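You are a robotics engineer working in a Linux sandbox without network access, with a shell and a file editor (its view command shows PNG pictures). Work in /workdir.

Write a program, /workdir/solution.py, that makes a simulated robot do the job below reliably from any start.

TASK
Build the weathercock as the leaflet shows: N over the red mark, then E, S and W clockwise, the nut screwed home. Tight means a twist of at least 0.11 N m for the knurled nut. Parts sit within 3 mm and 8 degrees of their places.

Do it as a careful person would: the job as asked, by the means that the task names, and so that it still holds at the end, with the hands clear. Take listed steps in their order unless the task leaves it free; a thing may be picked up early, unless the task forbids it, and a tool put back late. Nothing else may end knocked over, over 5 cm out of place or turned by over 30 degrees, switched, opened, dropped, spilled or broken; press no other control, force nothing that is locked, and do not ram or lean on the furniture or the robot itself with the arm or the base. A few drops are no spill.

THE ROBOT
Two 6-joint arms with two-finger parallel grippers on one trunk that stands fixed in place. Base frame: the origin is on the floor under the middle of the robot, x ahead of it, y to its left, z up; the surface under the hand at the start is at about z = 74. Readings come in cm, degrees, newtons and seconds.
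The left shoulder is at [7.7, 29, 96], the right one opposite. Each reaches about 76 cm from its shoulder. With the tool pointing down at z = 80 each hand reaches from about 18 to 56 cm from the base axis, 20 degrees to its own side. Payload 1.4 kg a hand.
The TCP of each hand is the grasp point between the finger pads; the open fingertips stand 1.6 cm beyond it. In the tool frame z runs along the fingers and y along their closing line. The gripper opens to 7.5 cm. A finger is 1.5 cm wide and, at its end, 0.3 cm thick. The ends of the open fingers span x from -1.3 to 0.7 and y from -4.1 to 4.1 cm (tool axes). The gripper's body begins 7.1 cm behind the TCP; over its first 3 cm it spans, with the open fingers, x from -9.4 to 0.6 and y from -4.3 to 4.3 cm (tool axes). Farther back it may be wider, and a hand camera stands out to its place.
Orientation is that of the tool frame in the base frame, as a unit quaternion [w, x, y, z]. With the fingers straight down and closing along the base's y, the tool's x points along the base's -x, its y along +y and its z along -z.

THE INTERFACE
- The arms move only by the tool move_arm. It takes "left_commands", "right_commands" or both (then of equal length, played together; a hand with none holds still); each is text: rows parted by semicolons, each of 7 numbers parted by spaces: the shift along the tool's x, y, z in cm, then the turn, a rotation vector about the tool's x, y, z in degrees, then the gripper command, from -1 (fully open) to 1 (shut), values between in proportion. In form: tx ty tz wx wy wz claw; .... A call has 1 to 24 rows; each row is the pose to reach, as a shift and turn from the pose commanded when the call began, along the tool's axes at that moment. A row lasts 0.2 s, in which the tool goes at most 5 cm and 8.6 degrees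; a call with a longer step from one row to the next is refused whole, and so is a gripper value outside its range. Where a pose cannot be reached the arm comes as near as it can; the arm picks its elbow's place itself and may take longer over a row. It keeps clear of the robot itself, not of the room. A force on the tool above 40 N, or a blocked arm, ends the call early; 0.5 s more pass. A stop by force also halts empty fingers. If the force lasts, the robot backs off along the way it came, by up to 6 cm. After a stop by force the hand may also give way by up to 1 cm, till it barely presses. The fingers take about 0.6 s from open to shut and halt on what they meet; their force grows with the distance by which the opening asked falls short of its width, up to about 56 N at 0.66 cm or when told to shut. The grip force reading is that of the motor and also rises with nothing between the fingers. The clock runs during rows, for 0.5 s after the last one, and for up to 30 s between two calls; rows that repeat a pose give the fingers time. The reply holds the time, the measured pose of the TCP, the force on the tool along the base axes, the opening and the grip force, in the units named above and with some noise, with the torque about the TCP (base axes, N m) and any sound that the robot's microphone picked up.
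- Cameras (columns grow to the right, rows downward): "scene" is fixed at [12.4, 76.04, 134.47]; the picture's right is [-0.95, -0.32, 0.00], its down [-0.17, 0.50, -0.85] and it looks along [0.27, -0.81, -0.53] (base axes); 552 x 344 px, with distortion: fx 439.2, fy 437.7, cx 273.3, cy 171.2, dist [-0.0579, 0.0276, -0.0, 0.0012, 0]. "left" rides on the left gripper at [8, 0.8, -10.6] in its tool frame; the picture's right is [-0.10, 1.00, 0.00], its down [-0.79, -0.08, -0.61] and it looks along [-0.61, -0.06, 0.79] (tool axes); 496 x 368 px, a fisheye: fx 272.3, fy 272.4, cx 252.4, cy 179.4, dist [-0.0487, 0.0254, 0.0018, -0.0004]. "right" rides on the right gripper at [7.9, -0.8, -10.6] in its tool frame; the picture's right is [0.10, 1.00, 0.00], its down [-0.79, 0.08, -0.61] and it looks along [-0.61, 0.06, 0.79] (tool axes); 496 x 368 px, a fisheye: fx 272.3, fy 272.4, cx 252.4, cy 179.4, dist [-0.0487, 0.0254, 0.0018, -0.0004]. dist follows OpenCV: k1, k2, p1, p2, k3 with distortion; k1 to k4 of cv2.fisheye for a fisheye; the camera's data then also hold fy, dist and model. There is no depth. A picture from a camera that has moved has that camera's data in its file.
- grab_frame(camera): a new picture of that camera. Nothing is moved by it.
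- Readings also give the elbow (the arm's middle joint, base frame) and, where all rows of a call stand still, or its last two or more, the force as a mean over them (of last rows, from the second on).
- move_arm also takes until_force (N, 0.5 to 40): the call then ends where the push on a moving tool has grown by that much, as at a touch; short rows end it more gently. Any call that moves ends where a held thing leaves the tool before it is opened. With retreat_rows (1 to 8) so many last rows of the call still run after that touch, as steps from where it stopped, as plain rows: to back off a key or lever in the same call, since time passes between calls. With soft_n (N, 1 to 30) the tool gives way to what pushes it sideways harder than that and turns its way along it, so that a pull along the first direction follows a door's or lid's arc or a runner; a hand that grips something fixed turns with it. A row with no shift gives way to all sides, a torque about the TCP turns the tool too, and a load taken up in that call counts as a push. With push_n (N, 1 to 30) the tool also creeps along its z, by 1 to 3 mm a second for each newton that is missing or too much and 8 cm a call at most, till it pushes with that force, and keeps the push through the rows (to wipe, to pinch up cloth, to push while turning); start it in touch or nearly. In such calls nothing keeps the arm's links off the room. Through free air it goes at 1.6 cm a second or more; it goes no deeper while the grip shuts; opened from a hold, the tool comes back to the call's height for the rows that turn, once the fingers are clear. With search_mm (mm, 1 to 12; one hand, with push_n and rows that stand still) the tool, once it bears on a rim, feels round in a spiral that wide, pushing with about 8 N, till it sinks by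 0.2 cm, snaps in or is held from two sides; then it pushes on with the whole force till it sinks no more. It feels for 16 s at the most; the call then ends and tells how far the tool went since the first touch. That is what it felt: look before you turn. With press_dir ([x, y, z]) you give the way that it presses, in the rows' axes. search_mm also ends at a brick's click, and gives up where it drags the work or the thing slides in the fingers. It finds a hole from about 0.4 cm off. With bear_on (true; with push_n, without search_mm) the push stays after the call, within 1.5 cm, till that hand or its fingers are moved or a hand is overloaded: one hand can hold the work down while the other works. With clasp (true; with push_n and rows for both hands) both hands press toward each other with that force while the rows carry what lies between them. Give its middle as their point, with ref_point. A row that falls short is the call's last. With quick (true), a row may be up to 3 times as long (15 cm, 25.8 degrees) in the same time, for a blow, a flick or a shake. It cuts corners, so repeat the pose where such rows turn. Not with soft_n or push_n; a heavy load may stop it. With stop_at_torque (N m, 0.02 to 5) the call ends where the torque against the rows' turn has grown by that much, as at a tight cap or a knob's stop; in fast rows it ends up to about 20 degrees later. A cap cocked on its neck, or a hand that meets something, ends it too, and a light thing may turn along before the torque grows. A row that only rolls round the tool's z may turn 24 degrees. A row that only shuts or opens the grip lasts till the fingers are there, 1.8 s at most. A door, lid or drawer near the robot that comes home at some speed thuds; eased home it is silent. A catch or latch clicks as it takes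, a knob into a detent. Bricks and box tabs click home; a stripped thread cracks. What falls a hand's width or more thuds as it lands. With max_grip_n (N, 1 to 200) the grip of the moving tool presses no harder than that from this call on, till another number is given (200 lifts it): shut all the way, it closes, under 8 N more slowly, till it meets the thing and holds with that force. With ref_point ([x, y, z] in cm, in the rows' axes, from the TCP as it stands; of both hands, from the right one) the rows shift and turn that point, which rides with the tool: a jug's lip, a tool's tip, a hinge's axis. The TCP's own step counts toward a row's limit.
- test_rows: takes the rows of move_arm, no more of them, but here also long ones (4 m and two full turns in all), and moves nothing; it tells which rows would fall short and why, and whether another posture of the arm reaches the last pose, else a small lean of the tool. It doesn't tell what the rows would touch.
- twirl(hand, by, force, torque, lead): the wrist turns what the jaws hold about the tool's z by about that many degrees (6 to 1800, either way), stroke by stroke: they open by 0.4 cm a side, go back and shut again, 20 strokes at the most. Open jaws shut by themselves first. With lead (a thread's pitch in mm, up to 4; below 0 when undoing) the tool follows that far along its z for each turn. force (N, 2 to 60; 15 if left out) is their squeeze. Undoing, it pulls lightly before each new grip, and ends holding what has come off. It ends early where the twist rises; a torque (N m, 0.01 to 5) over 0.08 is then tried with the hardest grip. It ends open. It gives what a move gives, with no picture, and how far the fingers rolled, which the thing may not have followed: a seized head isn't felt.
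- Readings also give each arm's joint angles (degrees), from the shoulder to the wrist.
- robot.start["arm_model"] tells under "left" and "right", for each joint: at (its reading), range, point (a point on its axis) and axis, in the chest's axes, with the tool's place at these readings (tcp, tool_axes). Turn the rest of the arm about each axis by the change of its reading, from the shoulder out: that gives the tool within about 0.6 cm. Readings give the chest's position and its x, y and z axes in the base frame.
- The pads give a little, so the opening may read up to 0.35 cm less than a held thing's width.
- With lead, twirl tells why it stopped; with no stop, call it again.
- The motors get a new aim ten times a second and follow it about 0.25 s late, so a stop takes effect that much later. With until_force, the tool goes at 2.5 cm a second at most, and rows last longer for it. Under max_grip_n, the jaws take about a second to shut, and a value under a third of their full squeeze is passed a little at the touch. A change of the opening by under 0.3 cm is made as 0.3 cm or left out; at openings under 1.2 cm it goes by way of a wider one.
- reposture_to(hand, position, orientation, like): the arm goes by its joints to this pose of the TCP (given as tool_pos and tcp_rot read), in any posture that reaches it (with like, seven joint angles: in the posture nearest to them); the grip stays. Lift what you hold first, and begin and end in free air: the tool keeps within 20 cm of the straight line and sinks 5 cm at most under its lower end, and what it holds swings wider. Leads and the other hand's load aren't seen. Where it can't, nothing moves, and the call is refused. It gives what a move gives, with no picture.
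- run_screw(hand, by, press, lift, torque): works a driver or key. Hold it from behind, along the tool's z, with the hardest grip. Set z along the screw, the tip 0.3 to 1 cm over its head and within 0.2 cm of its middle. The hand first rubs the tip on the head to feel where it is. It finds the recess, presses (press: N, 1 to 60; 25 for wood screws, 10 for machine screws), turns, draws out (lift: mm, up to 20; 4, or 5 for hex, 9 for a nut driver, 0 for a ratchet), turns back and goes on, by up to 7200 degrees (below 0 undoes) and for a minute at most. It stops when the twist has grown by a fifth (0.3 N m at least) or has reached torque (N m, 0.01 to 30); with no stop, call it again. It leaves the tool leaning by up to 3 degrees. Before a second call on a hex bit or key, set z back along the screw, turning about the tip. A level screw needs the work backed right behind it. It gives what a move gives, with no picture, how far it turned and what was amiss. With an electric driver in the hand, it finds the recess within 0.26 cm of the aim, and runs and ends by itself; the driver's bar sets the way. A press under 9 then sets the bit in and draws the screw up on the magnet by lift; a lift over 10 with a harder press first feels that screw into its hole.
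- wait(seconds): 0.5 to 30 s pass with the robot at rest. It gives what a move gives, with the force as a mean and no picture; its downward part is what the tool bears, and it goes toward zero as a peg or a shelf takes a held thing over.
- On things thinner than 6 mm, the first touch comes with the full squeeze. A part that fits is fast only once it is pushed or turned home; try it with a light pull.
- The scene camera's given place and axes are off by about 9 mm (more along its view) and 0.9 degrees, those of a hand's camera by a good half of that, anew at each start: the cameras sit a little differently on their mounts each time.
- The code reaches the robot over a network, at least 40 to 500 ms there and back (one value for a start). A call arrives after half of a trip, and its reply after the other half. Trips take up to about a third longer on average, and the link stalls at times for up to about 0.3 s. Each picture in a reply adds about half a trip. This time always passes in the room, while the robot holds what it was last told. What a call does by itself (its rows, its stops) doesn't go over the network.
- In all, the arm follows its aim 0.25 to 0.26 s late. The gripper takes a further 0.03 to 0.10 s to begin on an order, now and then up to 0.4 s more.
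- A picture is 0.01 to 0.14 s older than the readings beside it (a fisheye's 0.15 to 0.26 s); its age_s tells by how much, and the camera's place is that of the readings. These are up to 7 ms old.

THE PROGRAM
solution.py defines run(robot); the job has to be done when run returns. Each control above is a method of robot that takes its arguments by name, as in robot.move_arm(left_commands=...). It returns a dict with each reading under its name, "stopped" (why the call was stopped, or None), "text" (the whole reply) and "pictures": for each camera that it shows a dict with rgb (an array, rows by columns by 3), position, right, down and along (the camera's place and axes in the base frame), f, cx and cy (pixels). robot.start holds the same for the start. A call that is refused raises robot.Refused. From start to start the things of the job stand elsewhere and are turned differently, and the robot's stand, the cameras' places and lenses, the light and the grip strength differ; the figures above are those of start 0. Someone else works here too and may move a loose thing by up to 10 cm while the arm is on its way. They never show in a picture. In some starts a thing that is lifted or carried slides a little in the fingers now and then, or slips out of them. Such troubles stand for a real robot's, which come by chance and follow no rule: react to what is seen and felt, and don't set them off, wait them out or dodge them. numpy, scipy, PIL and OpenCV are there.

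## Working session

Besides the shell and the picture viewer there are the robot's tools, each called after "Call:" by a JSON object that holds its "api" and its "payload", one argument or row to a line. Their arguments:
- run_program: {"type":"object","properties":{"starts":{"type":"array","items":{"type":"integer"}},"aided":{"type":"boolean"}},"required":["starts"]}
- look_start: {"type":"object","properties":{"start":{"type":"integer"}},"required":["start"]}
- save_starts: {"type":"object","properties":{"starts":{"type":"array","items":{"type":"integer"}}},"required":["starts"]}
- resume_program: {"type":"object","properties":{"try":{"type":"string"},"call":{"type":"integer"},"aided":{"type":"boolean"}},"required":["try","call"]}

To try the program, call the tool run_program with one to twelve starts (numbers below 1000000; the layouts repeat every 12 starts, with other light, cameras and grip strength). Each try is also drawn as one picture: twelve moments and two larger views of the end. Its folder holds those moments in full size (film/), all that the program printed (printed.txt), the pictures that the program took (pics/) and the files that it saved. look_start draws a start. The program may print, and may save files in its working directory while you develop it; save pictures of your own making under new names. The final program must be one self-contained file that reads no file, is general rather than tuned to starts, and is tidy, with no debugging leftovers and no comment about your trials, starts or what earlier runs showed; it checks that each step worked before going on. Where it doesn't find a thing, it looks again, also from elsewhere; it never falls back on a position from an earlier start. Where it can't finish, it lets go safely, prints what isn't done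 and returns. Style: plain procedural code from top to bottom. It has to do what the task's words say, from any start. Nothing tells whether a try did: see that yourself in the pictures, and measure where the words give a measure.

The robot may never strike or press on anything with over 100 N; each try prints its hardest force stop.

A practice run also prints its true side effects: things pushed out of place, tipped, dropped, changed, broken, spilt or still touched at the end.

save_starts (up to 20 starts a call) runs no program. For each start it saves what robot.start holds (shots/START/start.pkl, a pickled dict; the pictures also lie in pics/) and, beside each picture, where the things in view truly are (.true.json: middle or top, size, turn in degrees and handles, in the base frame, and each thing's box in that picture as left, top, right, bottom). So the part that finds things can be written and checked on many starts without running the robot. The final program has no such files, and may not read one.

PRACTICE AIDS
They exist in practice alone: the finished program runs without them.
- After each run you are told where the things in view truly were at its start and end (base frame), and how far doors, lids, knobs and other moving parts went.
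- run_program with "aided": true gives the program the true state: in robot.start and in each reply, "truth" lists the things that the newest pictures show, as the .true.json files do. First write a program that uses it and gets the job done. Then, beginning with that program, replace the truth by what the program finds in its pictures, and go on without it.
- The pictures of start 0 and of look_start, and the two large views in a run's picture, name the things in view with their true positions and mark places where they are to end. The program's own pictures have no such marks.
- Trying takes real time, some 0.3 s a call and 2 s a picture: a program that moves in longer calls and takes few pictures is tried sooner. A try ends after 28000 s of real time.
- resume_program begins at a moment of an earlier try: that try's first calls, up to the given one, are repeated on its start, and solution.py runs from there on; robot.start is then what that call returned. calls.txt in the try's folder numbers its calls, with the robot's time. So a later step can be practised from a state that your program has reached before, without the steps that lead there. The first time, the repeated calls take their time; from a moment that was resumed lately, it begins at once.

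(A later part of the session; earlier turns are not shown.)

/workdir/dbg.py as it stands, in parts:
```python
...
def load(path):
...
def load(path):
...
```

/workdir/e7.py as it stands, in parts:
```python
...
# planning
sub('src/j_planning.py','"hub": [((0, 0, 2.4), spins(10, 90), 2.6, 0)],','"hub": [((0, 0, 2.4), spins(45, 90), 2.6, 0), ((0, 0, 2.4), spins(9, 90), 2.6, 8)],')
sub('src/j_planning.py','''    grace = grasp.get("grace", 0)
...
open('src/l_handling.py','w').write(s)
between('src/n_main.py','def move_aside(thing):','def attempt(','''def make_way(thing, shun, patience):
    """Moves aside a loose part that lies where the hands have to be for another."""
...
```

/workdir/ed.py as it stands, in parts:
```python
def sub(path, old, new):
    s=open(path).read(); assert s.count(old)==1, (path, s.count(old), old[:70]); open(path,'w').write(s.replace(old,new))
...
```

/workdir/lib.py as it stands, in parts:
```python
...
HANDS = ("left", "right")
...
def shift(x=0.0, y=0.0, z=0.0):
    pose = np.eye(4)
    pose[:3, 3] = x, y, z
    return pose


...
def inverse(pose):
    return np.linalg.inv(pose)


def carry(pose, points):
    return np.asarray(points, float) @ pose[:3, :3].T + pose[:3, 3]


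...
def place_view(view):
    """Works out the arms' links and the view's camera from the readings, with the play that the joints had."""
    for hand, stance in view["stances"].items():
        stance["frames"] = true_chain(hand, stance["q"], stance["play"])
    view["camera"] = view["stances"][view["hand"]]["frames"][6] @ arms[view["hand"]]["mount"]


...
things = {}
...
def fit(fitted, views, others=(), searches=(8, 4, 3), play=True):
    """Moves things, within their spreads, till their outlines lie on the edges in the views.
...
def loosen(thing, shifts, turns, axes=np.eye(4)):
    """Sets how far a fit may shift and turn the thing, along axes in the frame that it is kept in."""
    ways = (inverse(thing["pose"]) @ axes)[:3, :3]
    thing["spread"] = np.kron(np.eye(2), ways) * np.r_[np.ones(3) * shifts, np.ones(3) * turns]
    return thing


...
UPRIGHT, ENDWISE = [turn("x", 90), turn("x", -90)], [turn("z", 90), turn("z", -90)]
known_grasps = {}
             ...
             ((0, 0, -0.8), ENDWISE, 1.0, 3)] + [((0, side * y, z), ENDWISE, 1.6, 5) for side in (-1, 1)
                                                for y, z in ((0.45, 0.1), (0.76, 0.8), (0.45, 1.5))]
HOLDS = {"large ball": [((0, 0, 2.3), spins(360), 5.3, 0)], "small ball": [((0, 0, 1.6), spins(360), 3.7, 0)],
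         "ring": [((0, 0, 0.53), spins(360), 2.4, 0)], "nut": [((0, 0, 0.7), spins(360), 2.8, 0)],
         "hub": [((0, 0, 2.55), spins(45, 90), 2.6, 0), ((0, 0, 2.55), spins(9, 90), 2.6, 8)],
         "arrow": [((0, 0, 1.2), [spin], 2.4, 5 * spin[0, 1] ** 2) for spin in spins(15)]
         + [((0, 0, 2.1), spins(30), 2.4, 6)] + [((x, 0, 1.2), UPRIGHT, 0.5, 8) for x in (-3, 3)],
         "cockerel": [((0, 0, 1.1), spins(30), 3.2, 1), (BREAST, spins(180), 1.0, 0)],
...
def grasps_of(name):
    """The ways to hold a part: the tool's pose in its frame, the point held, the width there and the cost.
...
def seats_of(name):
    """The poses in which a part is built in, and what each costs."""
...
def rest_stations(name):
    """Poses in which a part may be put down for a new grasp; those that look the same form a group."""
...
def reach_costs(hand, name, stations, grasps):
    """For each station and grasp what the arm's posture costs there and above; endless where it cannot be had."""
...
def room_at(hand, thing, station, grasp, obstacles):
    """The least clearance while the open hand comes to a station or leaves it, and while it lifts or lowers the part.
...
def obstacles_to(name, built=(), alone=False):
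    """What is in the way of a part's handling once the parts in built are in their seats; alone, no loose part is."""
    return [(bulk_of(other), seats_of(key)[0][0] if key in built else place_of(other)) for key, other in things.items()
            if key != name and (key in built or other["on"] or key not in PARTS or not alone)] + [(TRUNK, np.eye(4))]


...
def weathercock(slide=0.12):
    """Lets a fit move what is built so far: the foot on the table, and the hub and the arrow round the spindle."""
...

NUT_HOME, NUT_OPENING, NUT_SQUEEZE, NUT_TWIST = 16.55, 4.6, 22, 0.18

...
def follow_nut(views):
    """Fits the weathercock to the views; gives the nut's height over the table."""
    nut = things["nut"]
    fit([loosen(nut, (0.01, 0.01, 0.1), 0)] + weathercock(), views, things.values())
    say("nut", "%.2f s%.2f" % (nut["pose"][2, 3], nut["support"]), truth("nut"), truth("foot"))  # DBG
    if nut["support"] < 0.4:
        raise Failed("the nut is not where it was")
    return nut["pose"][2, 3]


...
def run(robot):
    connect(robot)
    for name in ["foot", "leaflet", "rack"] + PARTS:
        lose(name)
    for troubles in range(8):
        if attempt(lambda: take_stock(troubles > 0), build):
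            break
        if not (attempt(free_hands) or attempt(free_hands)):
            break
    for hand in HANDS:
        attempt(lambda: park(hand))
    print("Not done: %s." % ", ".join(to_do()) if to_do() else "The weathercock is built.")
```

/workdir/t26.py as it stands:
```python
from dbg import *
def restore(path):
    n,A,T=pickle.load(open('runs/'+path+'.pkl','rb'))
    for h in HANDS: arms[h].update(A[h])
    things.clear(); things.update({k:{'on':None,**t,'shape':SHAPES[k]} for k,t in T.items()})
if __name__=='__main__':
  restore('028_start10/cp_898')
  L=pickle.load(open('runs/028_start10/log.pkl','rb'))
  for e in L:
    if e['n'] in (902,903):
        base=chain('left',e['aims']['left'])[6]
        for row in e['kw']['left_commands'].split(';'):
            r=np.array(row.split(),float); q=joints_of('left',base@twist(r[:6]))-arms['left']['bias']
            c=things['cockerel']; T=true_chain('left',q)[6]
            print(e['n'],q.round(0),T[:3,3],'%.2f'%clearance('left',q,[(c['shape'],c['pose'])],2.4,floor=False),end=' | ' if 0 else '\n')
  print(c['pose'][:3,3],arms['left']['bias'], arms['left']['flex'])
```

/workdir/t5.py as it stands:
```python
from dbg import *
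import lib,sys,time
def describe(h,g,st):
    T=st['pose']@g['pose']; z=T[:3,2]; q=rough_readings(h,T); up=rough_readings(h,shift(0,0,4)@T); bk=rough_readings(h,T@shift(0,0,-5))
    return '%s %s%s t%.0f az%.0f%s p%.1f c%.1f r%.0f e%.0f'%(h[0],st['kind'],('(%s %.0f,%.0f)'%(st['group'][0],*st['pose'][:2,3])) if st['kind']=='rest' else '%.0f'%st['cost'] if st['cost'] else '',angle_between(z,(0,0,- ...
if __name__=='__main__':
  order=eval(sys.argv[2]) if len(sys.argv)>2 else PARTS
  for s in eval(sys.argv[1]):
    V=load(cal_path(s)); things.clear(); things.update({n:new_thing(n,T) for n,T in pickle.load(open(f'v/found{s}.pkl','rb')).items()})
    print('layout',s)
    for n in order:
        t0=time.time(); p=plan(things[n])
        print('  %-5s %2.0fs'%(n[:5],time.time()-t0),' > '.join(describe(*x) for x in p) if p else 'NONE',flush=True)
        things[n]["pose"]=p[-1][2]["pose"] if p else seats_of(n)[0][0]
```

```bash
cd /workdir; cat > t53.py <<'EOF'
from t26 import *
from t5 import describe
import lib,sys,collections,time
restore(sys.argv[1]); name=sys.argv[2]; built=sys.argv[3]
thing=things[name]
obs=obstacles_to(name,frozenset(built),alone=True)
seat={"kind": "seat", "group": "goal", "pose": seats_of(name)[0][0], "cost": 0}
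rests=rest_stations(name)
lib.HOLDS[name]=[((0,y,z),ENDWISE,1.6,5) for y in (-.45,-.2,0.1,.3,.45,.6,.76) for z in (0.1,0.3,0.8,1.2,1.35,1.5)]
known_grasps.clear(); G=grasps_of(name); print(len(G))
for h in HANDS:
    c=reach_costs(h,name,[seat],G)[0]
    for k in np.flatnonzero(c<np.inf):
        r=room_at(h,thing,seat,G[k],obs)
        if r>=0.1:
            rc=reach_costs(h,name,rests,[G[k]])[:,0]; ok=np.flatnonzero(rc<np.inf)
            print(describe(h,G[k],seat),G[k]['point'],carry(inverse(G[k]['pose']),G[k]['point'])[[0,2]],'xdir',G[k]['pose'][:3,0].round(1),'room %.2f'%r,len(ok),dict(collections.Counter(rests[i]['group'][0] for i in ok)),[round(float(room_at(h,thing,rests[i],G[k],obs)),2) for i in ok[::max(1,len(ok)//3)]])
EOF
python3 t53.py 031_start29/cp_172 E N | cut -c1-200 | head -70
```

```text
1854
l seat t76 az-2 p1.5 c8.0 r29 e111 (0, -0.45, 1.5) [0.35 1.33] xdir [-0.   0.2 -1. ] room 0.13 0 {} []
l seat t72 az-2 p1.5 c8.0 r37 e108 (0, -0.45, 1.5) [0.35 1.33] xdir [-0.   0.3 -1. ] room 0.15 0 {} []
l seat t68 az-2 p1.5 c8.0 r45 e105 (0, -0.45, 1.5) [0.35 1.33] xdir [-0.   0.4 -0.9] room 0.15 0 {} []
l seat t64 az-2 p1.5 c8.0 r50 e101 (0, -0.45, 1.5) [0.35 1.33] xdir [-0.   0.4 -0.9] room 0.16 0 {} []
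l seat t60 az-2 p1.5 c8.0 r48 e97 (0, -0.45, 1.5) [0.35 1.33] xdir [-0.   0.5 -0.9] room 0.16 0 {} []
l seat t64 az-2 p1.5 c8.0 r51 e103 (0, 0.1, 1.5) [0.35 1.33] xdir [-0.   0.4 -0.9] room 0.15 56 {'back': 56} [0.15, 0.15, 0.15, -1.0]
l seat t60 az-2 p1.5 c8.0 r49 e99 (0, 0.1, 1.5) [0.35 1.33] xdir [-0.   0.5 -0.9] room 0.17 57 {'back': 57} [0.17, 0.17, 0.17]
l seat t56 az-2 p1.5 c8.0 r47 e94 (0, 0.1, 1.5) [0.35 1.33] xdir [-0.   0.6 -0.8] room 0.18 55 {'back': 55} [0.18, 0.18, 0.18, -1.0]
l seat t72 az-2 p1.4 c8.0 r35 e111 (0, 0.6, 1.35) [0.35 1.33] xdir [-0.   0.3 -1. ] room 0.14 62 {'back': 62} [0.14, 0.14, 0.14, -1.0]
l seat t68 az-2 p1.4 c8.0 r44 e108 (0, 0.6, 1.35) [0.35 1.33] xdir [-0.   0.4 -0.9] room 0.15 56 {'back': 56} [0.15, 0.15, 0.15, -1.0]
l seat t64 az-2 p1.4 c8.0 r51 e104 (0, 0.6, 1.35) [0.35 1.33] xdir [-0.   0.4 -0.9] room 0.16 56 {'back': 56} [0.16, 0.16, 0.16, -1.0]
l seat t60 az-2 p1.4 c8.0 r49 e100 (0, 0.6, 1.35) [0.35 1.33] xdir [-0.   0.5 -0.9] room 0.17 57 {'back': 57} [0.17, 0.17, 0.17]
l seat t56 az-2 p1.4 c8.0 r47 e96 (0, 0.6, 1.35) [0.35 1.33] xdir [-0.   0.6 -0.8] room 0.17 54 {'back': 54} [0.17, 0.17, 0.17]
l seat t56 az-2 p1.4 c8.0 r48 e97 (0, 0.6, 1.35) [-0.1  1.3] xdir [-0.   0.6 -0.8] room 0.14 56 {'back': 56} [0.14, 0.14, 0.14, -1.0]
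l seat t52 az-2 p1.4 c8.0 r45 e91 (0, 0.6, 1.35) [0.35 1.33] xdir [-0.   0.6 -0.8] room 0.13 48 {'back': 48} [0.18, 0.18, 0.18]
l seat t52 az-2 p1.4 c8.0 r46 e92 (0, 0.6, 1.35) [-0.1  1.3] xdir [-0.   0.6 -0.8] room 0.12 48 {'back': 48} [0.15, 0.15, 0.15]
l seat t72 az-2 p1.5 c8.0 r36 e111 (0, 0.6, 1.5) [0.35 1.33] xdir [-0.   0.3 -1. ] room 0.19 62 {'back': 62} [0.19, 0.19, 0.19, -1.0]
l seat t68 az-2 p1.5 c8.0 r44 e108 (0, 0.6, 1.5) [0.35 1.33] xdir [-0.   0.4 -0.9] room 0.21 58 {'back': 58} [0.21, 0.21, 0.21, 0.17]
l seat t68 az-2 p1.5 c8.0 r43 e108 (0, 0.6, 1.5) [-0.1  1.3] xdir [-0.   0.4 -0.9] room 0.18 56 {'back': 56} [0.18, 0.18, 0.18, -1.0]
l seat t64 az-2 p1.5 c8.0 r51 e104 (0, 0.6, 1.5) [0.35 1.33] xdir [-0.   0.4 -0.9] room 0.23 56 {'back': 56} [0.23, 0.23, 0.23, -1.0]
l seat t64 az-2 p1.5 c8.0 r51 e105 (0, 0.6, 1.5) [-0.1  1.3] xdir [-0.   0.4 -0.9] room 0.20 56 {'back': 56} [0.2, 0.2, 0.2, -1.0]
l seat t60 az-2 p1.5 c8.0 r49 e100 (0, 0.6, 1.5) [0.35 1.33] xdir [-0.   0.5 -0.9] room 0.24 57 {'back': 57} [0.24, 0.24, 0.24]
l seat t60 az-2 p1.5 c8.0 r50 e101 (0, 0.6, 1.5) [-0.1  1.3] xdir [-0.   0.5 -0.9] room 0.21 56 {'back': 56} [0.21, 0.21, 0.21, -1.0]
l seat t56 az-2 p1.5 c8.0 r47 e96 (0, 0.6, 1.5) [0.35 1.33] xdir [-0.   0.6 -0.8] room 0.26 53 {'back': 53} [0.26, 0.26, 0.26, -1.0]
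l seat t56 az-2 p1.5 c8.0 r48 e97 (0, 0.6, 1.5) [-0.1  1.3] xdir [-0.   0.6 -0.8] room 0.23 55 {'back': 55} [0.23, 0.23, 0.23, -1.0]
l seat t52 az-2 p1.5 c8.0 r45 e91 (0, 0.6, 1.5) [0.35 1.33] xdir [-0.   0.6 -0.8] room 0.17 48 {'back': 48} [0.27, 0.27, 0.27]
l seat t52 az-2 p1.5 c8.0 r46 e92 (0, 0.6, 1.5) [-0.1  1.3] xdir [-0.   0.6 -0.8] room 0.16 48 {'back': 48} [0.24, 0.24, 0.24]
l seat t72 az-2 p1.2 c8.0 r35 e112 (0, 0.76, 1.2) [0.35 1.33] xdir [-0.   0.3 -1. ] room 0.20 62 {'back': 62} [0.25, 0.25, 0.25, -1.0]
l seat t68 az-2 p1.2 c8.0 r43 e108 (0, 0.76, 1.2) [0.35 1.33] xdir [-0.   0.4 -0.9] room 0.25 56 {'back': 56} [0.25, 0.25, 0.25, -1.0]
l seat t68 az-2 p1.2 c8.0 r42 e109 (0, 0.76, 1.2) [-0.1  1.3] xdir [-0.   0.4 -0.9] room 0.10 56 {'back': 56} [0.22, 0.22, 0.22, -1.0]
l seat t64 az-2 p1.2 c8.0 r51 e105 (0, 0.76, 1.2) [0.35 1.33] xdir [-0.   0.4 -0.9] room 0.24 56 {'back': 56} [0.24, 0.24, 0.24, -1.0]
l seat t64 az-2 p1.2 c8.0 r51 e106 (0, 0.76, 1.2) [-0.1  1.3] xdir [-0.   0.4 -0.9] room 0.21 56 {'back': 56} [0.21, 0.21, 0.21, -1.0]
l seat t60 az-2 p1.2 c8.0 r50 e101 (0, 0.76, 1.2) [0.35 1.33] xdir [-0.   0.5 -0.9] room 0.23 57 {'back': 57} [0.23, 0.23, 0.23]
l seat t60 az-2 p1.2 c8.0 r50 e102 (0, 0.76, 1.2) [-0.1  1.3] xdir [-0.   0.5 -0.9] room 0.20 55 {'back': 55} [0.2, 0.2, 0.2, -1.0]
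l seat t56 az-2 p1.2 c8.0 r48 e96 (0, 0.76, 1.2) [0.35 1.33] xdir [-0.   0.6 -0.8] room 0.22 55 {'back': 55} [0.22, 0.22, 0.22, -1.0]
l seat t56 az-2 p1.2 c8.0 r48 e97 (0, 0.76, 1.2) [-0.1  1.3] xdir [-0.   0.6 -0.8] room 0.19 56 {'back': 56} [0.19, 0.19, 0.19, -1.0]
l seat t52 az-2 p1.2 c8.0 r45 e91 (0, 0.76, 1.2) [0.35 1.33] xdir [-0.   0.6 -0.8] room 0.14 48 {'back': 48} [0.21, 0.21, 0.21]
l seat t52 az-2 p1.2 c8.0 r46 e92 (0, 0.76, 1.2) [-0.1  1.3] xdir [-0.   0.6 -0.8] room 0.13 48 {'back': 48} [0.18, 0.18, 0.18]
l seat t72 az-2 p1.4 c8.0 r35 e112 (0, 0.76, 1.35) [0.35 1.33] xdir [-0.   0.3 -1. ] room 0.30 62 {'back': 62} [0.3, 0.3, 0.3, -1.0]
l seat t68 az-2 p1.4 c8.0 r44 e108 (0, 0.76, 1.35) [0.35 1.33] xdir [-0.   0.4 -0.9] room 0.30 56 {'back': 56} [0.3, 0.3, 0.3, -1.0]
l seat t68 az-2 p1.4 c8.0 r43 e109 (0, 0.76, 1.35) [-0.1  1.3] xdir [-0.   0.4 -0.9] room 0.16 56 {'back': 56} [0.27, 0.27, 0.27, -1.0]
l seat t64 az-2 p1.4 c8.0 r51 e105 (0, 0.76, 1.35) [0.35 1.33] xdir [-0.   0.4 -0.9] room 0.31 56 {'back': 56} [0.31, 0.31, 0.31, -1.0]
l seat t64 az-2 p1.4 c8.0 r51 e105 (0, 0.76, 1.35) [-0.1  1.3] xdir [-0.   0.4 -0.9] room 0.25 56 {'back': 56} [0.28, 0.28, 0.28, -1.0]
l seat t60 az-2 p1.4 c8.0 r50 e101 (0, 0.76, 1.35) [0.35 1.33] xdir [-0.   0.5 -0.9] room 0.30 57 {'back': 57} [0.31, 0.31, 0.31]
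l seat t60 az-2 p1.4 c8.0 r50 e101 (0, 0.76, 1.35) [-0.1  1.3] xdir [-0.   0.5 -0.9] room 0.28 55 {'back': 55} [0.28, 0.28, 0.28, -1.0]
l seat t56 az-2 p1.4 c8.0 r48 e96 (0, 0.76, 1.35) [0.35 1.33] xdir [-0.   0.6 -0.8] room 0.30 53 {'back': 53} [0.31, 0.31, 0.31, -1.0]
l seat t56 az-2 p1.4 c8.0 r48 e97 (0, 0.76, 1.35) [-0.1  1.3] xdir [-0.   0.6 -0.8] room 0.28 55 {'back': 55} [0.28, 0.28, 0.28, -1.0]
l seat t52 az-2 p1.4 c8.0 r45 e91 (0, 0.76, 1.35) [0.35 1.33] xdir [-0.   0.6 -0.8] room 0.18 48 {'back': 48} [0.3, 0.3, 0.3]
l seat t52 az-2 p1.4 c8.0 r46 e92 (0, 0.76, 1.35) [-0.1  1.3] xdir [-0.   0.6 -0.8] room 0.17 48 {'back': 48} [0.27, 0.27, 0.27]
l seat t72 az-2 p1.5 c8.0 r35 e111 (0, 0.76, 1.5) [0.35 1.33] xdir [-0.   0.3 -1. ] room 0.34 62 {'back': 62} [0.34, 0.34, 0.34, -1.0]
l seat t68 az-2 p1.5 c8.0 r44 e108 (0, 0.76, 1.5) [0.35 1.33] xdir [-0.   0.4 -0.9] room 0.33 58 {'back': 58} [0.36, 0.36, 0.36, 0.18]
l seat t68 az-2 p1.5 c8.0 r43 e109 (0, 0.76, 1.5) [-0.1  1.3] xdir [-0.   0.4 -0.9] room 0.25 56 {'back': 56} [0.33, 0.33, 0.33, -1.0]
l seat t64 az-2 p1.5 c8.0 r51 e105 (0, 0.76, 1.5) [0.35 1.33] xdir [-0.   0.4 -0.9] room 0.32 56 {'back': 56} [0.37, 0.37, 0.37, -1.0]
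l seat t64 az-2 p1.5 c8.0 r51 e105 (0, 0.76, 1.5) [-0.1  1.3] xdir [-0.   0.4 -0.9] room 0.30 56 {'back': 56} [0.34, 0.34, 0.34, -1.0]
l seat t60 az-2 p1.5 c8.0 r50 e100 (0, 0.76, 1.5) [0.35 1.33] xdir [-0.   0.5 -0.9] room 0.31 57 {'back': 57} [0.38, 0.38, 0.38]
l seat t60 az-2 p1.5 c8.0 r50 e101 (0, 0.76, 1.5) [-0.1  1.3] xdir [-0.   0.5 -0.9] room 0.31 56 {'back': 56} [0.35, 0.35, 0.35, -1.0]
l seat t56 az-2 p1.5 c8.0 r48 e96 (0, 0.76, 1.5) [0.35 1.33] xdir [-0.   0.6 -0.8] room 0.31 53 {'back': 53} [0.39, 0.39, 0.39, -1.0]
l seat t56 az-2 p1.5 c8.0 r48 e97 (0, 0.76, 1.5) [-0.1  1.3] xdir [-0.   0.6 -0.8] room 0.31 55 {'back': 55} [0.36, 0.36, 0.36, -1.0]
l seat t52 az-2 p1.5 c8.0 r45 e91 (0, 0.76, 1.5) [0.35 1.33] xdir [-0.   0.6 -0.8] room 0.21 48 {'back': 48} [0.39, 0.39, 0.39]
l seat t52 az-2 p1.5 c8.0 r46 e92 (0, 0.76, 1.5) [-0.1  1.3] xdir [-0.   0.6 -0.8] room 0.20 48 {'back': 48} [0.36, 0.36, 0.36]
```

```bash
cd /workdir; ls start0/pics shots | head -40; python3 - <<'EOF'
import json,glob
f=sorted(glob.glob('/workdir/shots/*/pics/*.true.json'))[0]
print(f); d=json.load(open(f)); 
for t in (d if isinstance(d,list) else d.get('things',d)): print(t)
EOF
ls v | head -50
```

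```text
shots:
0
1
10
11
2
3
4
5
6
7
8
9

start0/pics:
000_left.json
000_left.png
000_right.json
000_right.png
000_scene.json
000_scene.png
/workdir/shots/0/pics/000_left.true.json
{'name': 'large copper ball', 'centre': [54.5, 34.2, 76.3], 'size': [5.4, 5.1, 4.6], 'yaw': -177.0, 'tilt': 0, 'foot_top_z': [74.0, 78.6], 'box': [373, 183, 402, 214]}
{'name': 'compass hub', 'centre': [29.0, -3.4, 75.5], 'size': [8.6, 8.6, 3.0], 'yaw': -35.0, 'tilt': 0, 'foot_top_z': [74.0, 77.0], 'box': [94, 39, 164, 110]}
{'name': 'north arm', 'centre': [60.9, 13.8, 74.6], 'size': [8.9, 1.6, 4.2], 'yaw': 27.0, 'tilt': 90, 'foot_top_z': [73.4, 75.7], 'box': [256, 212, 293, 246]}
{'name': 'east arm', 'centre': [44.9, 14.4, 74.6], 'size': [8.9, 1.6, 4.2], 'yaw': -1.0, 'tilt': 90, 'foot_top_z': [73.4, 75.7], 'box': [258, 128, 285, 181]}
{'name': 'south arm', 'centre': [34.9, 16.6, 74.6], 'size': [9.0, 1.6, 4.2], 'yaw': -29.0, 'tilt': 90, 'foot_top_z': [73.4, 75.7], 'box': [255, 56, 311, 121]}
{'name': 'west arm', 'centre': [43.0, -3.2, 74.6], 'size': [9.1, 1.6, 4.3], 'yaw': -67.0, 'tilt': 90, 'foot_top_z': [73.4, 75.7], 'box': [131, 140, 186, 174]}
{'name': 'small copper ball', 'centre': [47.5, -29.6, 75.6], 'size': [3.8, 3.6, 3.2], 'yaw': 73.0, 'tilt': 0, 'foot_top_z': [74.0, 77.2], 'box': [46, 188, 63, 207]}
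{'name': 'bearing ring', 'centre': [55.6, -23.0, 74.4], 'size': [2.4, 2.4, 0.8], 'yaw': -138.0, 'tilt': 0, 'foot_top_z': [74.0, 74.8], 'box': [90, 216, 101, 227]}
{'name': 'wind arrow', 'centre': [27.9, -21.9, 75.2], 'size': [20.4, 2.4, 2.4], 'yaw': 45.0, 'tilt': 0, 'foot_top_z': [74.0, 76.4], 'box': [-14, 45, 93, 143]}
{'name': 'copper cockerel', 'centre': [64.9, -26.6, 79.1], 'size': [10.0, 3.2, 10.3], 'yaw': -64.0, 'tilt': 0, 'foot_top_z': [74.0, 84.3]}
{'name': 'knurled nut', 'centre': [59.1, -15.2, 74.6], 'size': [2.8, 2.8, 1.2], 'yaw': -43.0, 'tilt': 0, 'foot_top_z': [74.0, 75.2]}
{'name': 'weathercock foot', 'centre': [54.0, -4.0, 83.8], 'size': [15.0, 15.0, 19.6], 'yaw': -90.0, 'tilt': 0, 'foot_top_z': [74.0, 93.6], 'box': [133, 178, 214, 243]}
a.png
all_left.png
all_right.png
all_scene.png
b.png
found0.pkl
found1.pkl
found10.pkl
found11.pkl
found2.pkl
found3.pkl
found4.pkl
found5.pkl
found6.pkl
found7.pkl
found8.pkl
found9.pkl
layouts.png
leaf.png
poses0.pkl
poses1.pkl
poses10.pkl
poses11.pkl
poses2.pkl
poses3.pkl
poses4.pkl
poses5.pkl
poses6.pkl
poses7.pkl
poses8.pkl
poses9.pkl
postures.pkl
spin.png
```

View /workdir/start0/pics/000_scene.png

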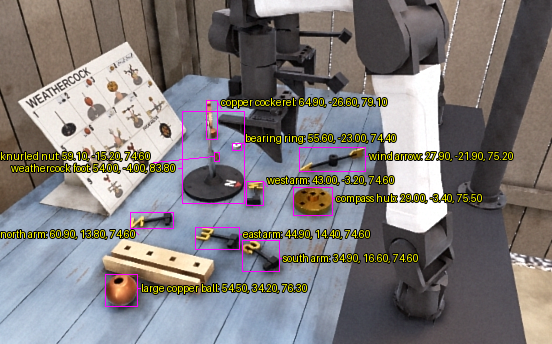

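View /workdir/v/leaf.png

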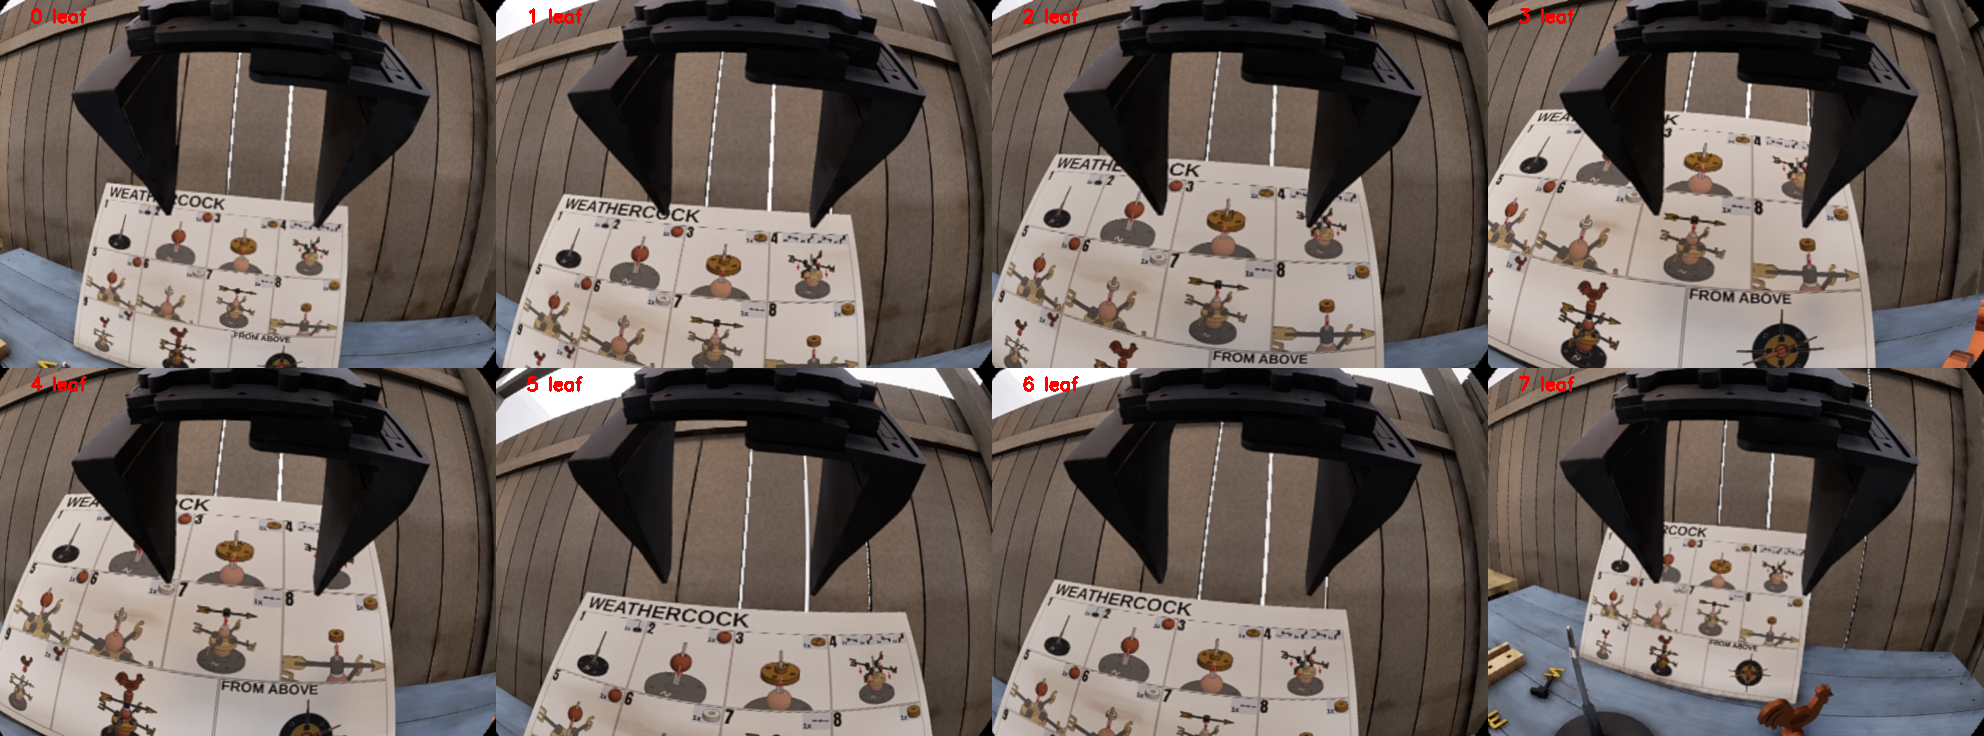

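```bash
cd /workdir; grep -n -B4 -A22 'arrow is not' runs/031_start34/printed.txt | grep -v known | cut -c1-220; echo; grep -n -B12 -A22 'no room' runs/031_start36/printed.txt | cut -c1-250
```

```text
178-  [468] seated [ 0.05  0.   -0.02] [0.3 0.3 0. ] s0.85/105 like 0.24 T[54.1, 1.0, 87.6] y103 t0
179-CHECKPOINT ring 470 cpu 191 rss 157/289
180-  [470] arrow r start t44 az-42 p1.2 c3.3 r16 > r seat t44 az65 p1.2 c3.3 r26
181-  [475] seen 5.0 [-0.03 -0.16  0.  ] [0.  0.  0.3] s0.06/281 like -0.07 T[39.3, -46.0, 75.2] y-177 t0
182:Trouble: the arrow is not where it was.
183-CHECKPOINT trouble 475 cpu 195 rss 159/289
189-  [554] found arrow [ 39.14 -45.39  75.21] 3.23  up [-0. -0.  1.] T[39.3, -46.0, 75.2] y-177 t0
190-CHECKPOINT surveyed 554 cpu 211 rss 163/289
191-  [554] arrow r start t52 az-26 p1.2 c2.0 r22 > r seat t52 az80 p1.2 c2.0 r26
192-  [557] seen 5.0 [ 0.17 -0.06 -0.02] [-0.   0.  -0.1] s0.89/259 like 0.88 T[39.3, -46.0, 75.2] y-177 t0
193-  [559] seen 2.0 [ 0.07 -0.03 -0.04] [ 0.  -0.   0.1] s0.89/521 like 0.83 T[39.3, -46.0, 75.2] y-177 t0
194-  [562] off [-0.05  0.    0.01 -0.19 -0.31  0.16] gap 2.18 2.4 [-0.18 -0.02  0.1 ]
195-  [564] in hand 2.18 [-0.05 -0.03  0.02] [ 2.1 -0.1  1.5] s0.87/218 like 0.86 T[39.1, -46.0, 79.0] y-179 t1
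196-CHECKPOINT arrow 564 cpu 211 rss 163/289
197-  [564] arrow r seat t52 az82 p1.2 c6.0 r24
198-  [571] in hand 2.18 [ 0.01 -0.    0.  ] [0.2 0.1 0.3] s0.78/395 [0.01 0.02 0.03] [ 0. -0.  0.] s0.76/755 [-0.01 -0.01  0.02] [ 0.   0.  -0.2] s0.74/467 like 0.81 T[54.3, 0.8, 96.7] y-72 t0
199-  [580] over [0.   0.04 0.2 ] 7
200-  [581] touched [-0.13 -0.06 -0.09] aim [0. 0.]
201-  [582] worked [-0.06 -0.29  3.89] by [ 0.08 -0.23 -1.62] [-1.68  0.78 -0.59]
202-  [585] lower [-0.07  0.06 -0.01] 0.3 [3.1, 1.4, 1.7]
203-  [587] in hand 2.18 [ 0.02 -0.   -0.04] [ 0.5 -0.1 -0. ] s0.76/393 [-0.    0.01  0.1 ] [ 0.  -0.   0.1] s0.78/1394 [ 0.   -0.01 -0.01] [ 0.  -0.   0.2] s0.79/1044 like 0.86 T[54.0, 0.9, 89.3] y-71 t1
204-  [587] down [0.03 0.   0.06]

185-  [482] in hand 2.12 [-0.04  0.03  0.03] [ 0.  -0.9  0. ] s0.65/81 [ 0.06  0.12 -0.09] [-0.  0.  0.] s0.78/1557 [-0.    0.01  0.  ] [0.  0.  0.2] s0.78/1265 like -0.14 T[54.0, -4.0, 87.6] y-77 t0
186-  [482] down [0.01 0.09 0.04]
187-  [487] seated [-0.02  0.05 -0.04] [-0.5 -0.  -0.3] s0.92/103 like 0.90 T[54.0, -4.0, 87.6] y-77 t0
188-CHECKPOINT ring 489 cpu 229 rss 162/290
189-  [489] arrow r start t44 az89 p1.2 c3.3 r21 > r seat t44 az-26 p1.2 c3.3 r24
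190-  [493] seen 5.0 [-0.01  0.08 -0.01] [-0.   0.  -0.1] s0.93/276 like 0.83 T[27.9, -21.9, 75.2] y45 t0
191-  [495] seen 2.0 [ 0.04 -0.05 -0.01] [-0.  0.  0.] s0.91/536 like 0.83 T[27.9, -21.9, 75.2] y45 t0
192-  [498] off [-0.    0.05  0.04  0.1  -0.19  0.06] gap 2.25 2.4 [-0.1   0.06  0.1 ]
193-  [500] in hand 2.25 [-0.08 -0.01  0.08] [-3.5 -0.2 -5.8] s0.64/242 like 0.82 T[27.7, -21.8, 79.1] y55 t1
194-CHECKPOINT arrow 500 cpu 233 rss 164/290
195-  [500] arrow r seat t44 az-31 p1.2 c7.3 r21
196-  [507] in hand 2.25 [-0.  0.  0.] [-3.4  0.6 -1.6] s0.84/293 [ 0.07  0.04 -0.04] [ 0.  -0.   0.2] s0.78/914 [-0.01 -0.01 -0.  ] [ 0.  -0.  -0.3] s0.81/594 like 0.82 T[54.0, -4.0, 96.4] y-66 t2
197:  [507] no room
198-CHECKPOINT arrow 507 cpu 239 rss 183/290
199-  [507] arrow r rest(base 38,-20) t45 az-37 p1.2 c7.3 r38 > l rest(base 38,-20) t52 az-72 p1.2 c0.8 r35 > l seat t52 az-71 p1.2 c0.8 r29
200-  [510] in hand 2.25 [-0.01  0.    0.01] [-0.5 -0.5  0.4] s0.85/235 like 0.93 T[39.9, -19.3, 79.4] y-71 t1
201-  [512] lower [-0.03 -0.03 -0.08] 0.2 [0.4, -1.2, 1.4]
202-  [516] lies [ 0.03 -0.12  0.01] [-0.  -0.  -0.2] s0.94/258 like 0.74 T[39.6, -19.5, 75.2] y-71 t0
203-CHECKPOINT arrow 516 cpu 241 rss 185/290
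204-  [516] arrow l start t52 az-72 p1.2 c0.8 r35 > l seat t52 az-71 p1.2 c0.8 r29
205-  [523] seen 5.0 [-0.01 -0.21 -0.01] [ 0.  0. -0.] s0.85/176 like 0.88 T[39.6, -19.5, 75.2] y-71 t0
206-  [525] seen 2.0 [ 0.   -0.07 -0.02] [0. 0. 0.] s0.80/356 like 0.75 T[39.6, -19.5, 75.2] y-71 t0
207-  [530] off [ 0.08 -0.05  0.02  0.04  0.59 -0.18] gap 2.3 2.4 [ 0.09 -0.04  0.01]
208-  [532] in hand 2.3 [-0.01 -0.   -0.08] [ 0.3 -0.1  0.1] s0.86/167 like 0.90 T[39.3, -19.4, 78.8] y-72 t1
209-CHECKPOINT arrow 532 cpu 242 rss 185/290
210-  [532] arrow l seat t51 az-70 p1.2 c4.8 r28
211-  [538] in hand 2.3 [ 0.03 -0.01 -0.02] [ 0.3  0.1 -0.3] s0.88/440 [-0.03 -0.16  0.03] [-0. -0. -0.] s0.83/983 [-0.01 -0.   -0.01] [0. 0. 0.] s0.82/617 like 0.88 T[53.7, -4.0, 96.9] y-70 t0
212-  [545] over [-0.01  0.01  0.26] 5
213-  [546] touched [ 0.02 -0.03  0.08] aim [0. 0.]
214-  [547] worked [0.11 0.36 4.08] by [ 0.09  0.38 -1.59] [1.26 1.13 0.46]
215-  [551] lower [ 0.12  0.09 -0.19] 0.2 [0.8, 0.6, 1.8]
216-  [553] in hand 2.3 [ 0.02  0.   -0.06] [ 0.5 -0.1 -0.7] s0.76/373 [ 0.03 -0.02 -0.02] [ 0.  -0.   0.1] s0.79/1384 [ 0.01 -0.02  0.02] [0. 0. 0.] s0.78/1125 like 0.92 T[54.0, -4.1, 89.2] y-70 t0
217-  [553] down [-0.03 -0.06 -0.03]
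218-  [558] seated [-0.02 -0.04 -0.02] [-0.3 -0.5 -0.2] s0.79/376 like 0.88 T[54.0, -4.1, 89.2] y-70 t0
219-CHECKPOINT arrow 560 cpu 245 rss 185/290
```

```bash
cd /workdir; grep -E '^\s+\[[0-9]+\] [A-Za-z ]+ (aside )?[lr] (start|skew|rest|seat)|\] [A-Za-z ]+$' runs/031_start35/printed.txt | cut -c1-260 | sed -n 12,45p
```

```text
  [275] W aside l start t5 az103 p0.0 c0.8 r48 > l rest(g 26,23) t5 az144 p0.0 c0.8 r41
  [286] W aside l rest(g 26,23) t5 az140 p0.0 c4.8 r41
  [294] S
  [294] arrow aside l start t52 az-79 p1.2 c0.2 r36 > l rest(g 46,-16) t52 az-36 p1.2 c0.2 r33
  [305] arrow aside l rest(g 46,-16) t53 az-36 p1.2 c4.2 r33
  [313] S
  [313] cockerel aside r start t39 az65 p5.2 c0.2 r21 > r rest(g 38,-21) t39 az90 p5.2 c0.2 r34
  [325] cockerel aside r rest(g 38,-21) t38 az90 p5.2 c4.2 r35
  [339] S l start t33 az144^ p3.0 c4.0 r24 > l rest(end 28,-22) t62 az-90 p3.0 c4.0 r44 > r rest(end 28,-22) t46 az90^ p2.2 c3.5 r36 > r rest(front 29,10) t49 az139 p2.2 c3.5 r21 > r rest(front 29,10) t11 az-40 p2.2 c3.5 r21 > r seat t90 az74 p2.2 c3.5 r18
  [350] S l rest(end 28,-22) t64 az-89 p3.0 c8.0 r45 > r rest(end 28,-22) t46 az90^ p2.2 c3.5 r36 > r rest(front 29,10) t49 az139 p2.2 c3.5 r21 > r rest(front 29,10) t11 az-40 p2.2 c3.5 r21 > r seat t90 az74 p2.2 c3.5 r18
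  [360] S r start t46 az90^ p2.2 c3.5 r36 > r rest(front 29,10) t49 az139 p2.2 c3.5 r21 > r rest(front 29,10) t11 az-40 p2.2 c3.5 r21 > r seat t90 az74 p2.2 c3.5 r18
  [370] S r rest(front 29,10) t49 az139 p2.2 c7.5 r21 > r rest(front 29,10) t11 az-40 p2.2 c3.5 r21 > r seat t90 az74 p2.2 c3.5 r18
  [382] S r start t11 az-40 p2.2 c3.5 r21 > r seat t90 az74 p2.2 c3.5 r18
  [394] S r seat t90 az74 p2.2 c7.5 r18
  [415] W r start t53 az132 p2.2 c3.5 r22 > r rest(end 28,-16) t42 az108^ p2.2 c3.5 r42 > r rest(end 28,-16) t6 az-162^ p3.0 c4.8 r49 > r seat t84 az88 p3.0 c4.8 r17
  [431] W r rest(end 28,-16) t42 az107^ p2.2 c7.5 r42 > r rest(end 28,-16) t6 az-162^ p3.0 c4.8 r49 > r seat t84 az88 p3.0 c4.8 r17
  [441] W r start t6 az-161^ p3.0 c4.8 r49 > r seat t84 az88 p3.0 c4.8 r17
  [453] W r seat t85 az88 p3.0 c8.8 r16
  [480] small ball l start t50 az-82 p1.6 c0.2 r44 > l seat t50 az-41 p1.6 c0.2 r46
  [491] small ball l seat t47 az-20 p1.6 c4.2 r46
  [518] ring r start t52 az19 p0.5 c3.0 r33 > r seat t52 az48 p0.5 c3.0 r27
  [530] ring r seat t52 az38 p0.5 c7.0 r27
  [560] arrow r start t52 az99 p1.2 c5.5 r22 > r seat t52 az64 p1.2 c5.5 r24
  [571] arrow r seat t54 az63 p1.2 c9.5 r25
  [598] nut r start t54 az60 p0.7 c3.0 r29 > r seat t54 az39 p0.7 c3.0 r27
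  [610] nut r seat t54 az39 p0.7 c7.0 r27
  [902] cockerel l start t57 az-91 p5.2 c0.0 r31 > l seat t56 az-68 p5.2 c0.0 r33
  [915] cockerel l seat t56 az-68 p5.2 c4.0 r33
```

```bash
cd /workdir; python3 - <<'EOF'
from ed import *
sub('src/j_planning.py','for y, z in ((0.45, 0.1), (0.76, 0.8), (0.45, 1.5))]','for y, z in ((0.45, 0.1), (0.76, 0.8), (0.66, 1.3), (0.45, 1.5))]')
sub('src/m_nut.py','fit([loosen(nut, (0.01, 0.01, 0.1), 0)] + weathercock(), views, things.values())','fit([loosen(nut, (0.01, 0.01, 0.1), 0)] + weathercock(), views, things.values(), (18, 8, 4, 3))')
sub('src/m_nut.py','16.55, 4.6, 22, 0.18','16.55, 4.6, 22, 0.2')
sub('src/n_main.py','for troubles in range(8):','for troubles in range(12):')
EOF
./build.sh d_full.py; python3 t52.py 031_start29/cp_172 E N | cut -c1-260 | head -8
cat > t54.py <<'EOF'
from t26 import *
import lib,sys,copy
lib.say=lambda *a:print(*a); lib.truth=lambda n:''
for run,cp,ns in (('031_start29','cp_897',(900,)),('031_start29','cp_982',(986,)),('031_start29','cp_982',(1001,1004))):
  for dx,dy in ((0,0),(0.4,0),(0,0.5),(0,-.7),(-.7,.5),(0,0.9)):
    V=load(f'runs/{run}/views.pkl'); restore(f'{run}/{cp}')
    things['foot']['pose']=shift(dx,dy)@things['foot']['pose']
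    vs=[v for v in V if v['n'] in ns]
    for v in vs:
        for st in v['stances'].values(): st['play']=np.zeros(6)
        place_view(v)
    try: follow_nut(vs)
    except Failed as e: print(e)
    print('   ',dx,dy,things['foot']['pose'][:3,3])
EOF
python3 t54.py
```

```text
l start t53 az-7 p0.0 c0.8 r22 e48 > l rest(back 29,-10) t53 az-67 p0.0 c0.8 r44 e117 > l rest(back 29,-10) t26 az-148^ p1.3 c8.0 r21 e40 > l seat t64 az-2 p1.3 c8.0 r51 e104 9.847063064575195
l seat t60 az-2 p1.3 c8.0 r48 e97 (0, -0.66, 1.3) room 0.12 cost 9.3 0 Counter() []
l seat t76 az-2 p1.5 c8.0 r29 e111 (0, -0.45, 1.5) room 0.13 cost 9.5 0 Counter() []
l seat t72 az-2 p1.5 c8.0 r37 e108 (0, -0.45, 1.5) room 0.15 cost 9.3 0 Counter() []
l seat t68 az-2 p1.5 c8.0 r45 e105 (0, -0.45, 1.5) room 0.15 cost 9.3 0 Counter() []
l seat t64 az-2 p1.5 c8.0 r50 e101 (0, -0.45, 1.5) room 0.16 cost 9.3 0 Counter() []
l seat t60 az-2 p1.5 c8.0 r48 e97 (0, -0.45, 1.5) room 0.16 cost 9.3 0 Counter() []
l seat t72 az-2 p1.3 c8.0 r35 e111 (0, 0.66, 1.3) room 0.19 cost 9.4 62 Counter({'back': 62}) [np.float64(0.19), -1.0, np.float64(0.19), np.float64(0.19), np.float64(0.19), np.float64(0.19), -1.0]
nut 17.28 s0.88  
    0 0 [57.84 15.14 74.  ]
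nut 17.28 s0.90  
    0.4 0 [57.91 15.16 74.02]
nut 17.28 s0.89  
    0 0.5 [57.88 15.33 73.99]
nut 17.28 s0.88  
    0 -0.7 [57.79 14.87 74.01]
nut 17.27 s0.90  
    -0.7 0.5 [57.76 15.28 73.94]
nut 17.40 s0.27  
the nut is not where it was
    0 0.9 [58.08 16.05 73.82]
nut 17.28 s0.87  
    0 0 [57.77 14.79 73.98]
nut 17.28 s0.87  
    0.4 0 [57.83 14.82 74.01]
nut 17.28 s0.87  
    0 0.5 [57.8  14.98 73.97]
nut 17.28 s0.88  
    0 -0.7 [57.71 14.52 73.99]
nut 17.27 s0.90  
    -0.7 0.5 [57.68 14.93 73.92]
nut 17.28 s0.87  
    0 0.9 [57.83 15.14 73.97]
nut 17.28 s0.86  
    0 0 [57.78 14.76 74.02]
nut 17.29 s0.85  
    0.4 0 [57.8  14.78 74.02]
nut 17.28 s0.86  
    0 0.5 [57.81 14.87 74.02]
nut 17.28 s0.86  
    0 -0.7 [57.73 14.59 74.02]
nut 17.28 s0.86  
    -0.7 0.5 [57.77 14.84 74.  ]
nut 17.28 s0.85  
    0 0.9 [57.83 14.96 74.02]
```

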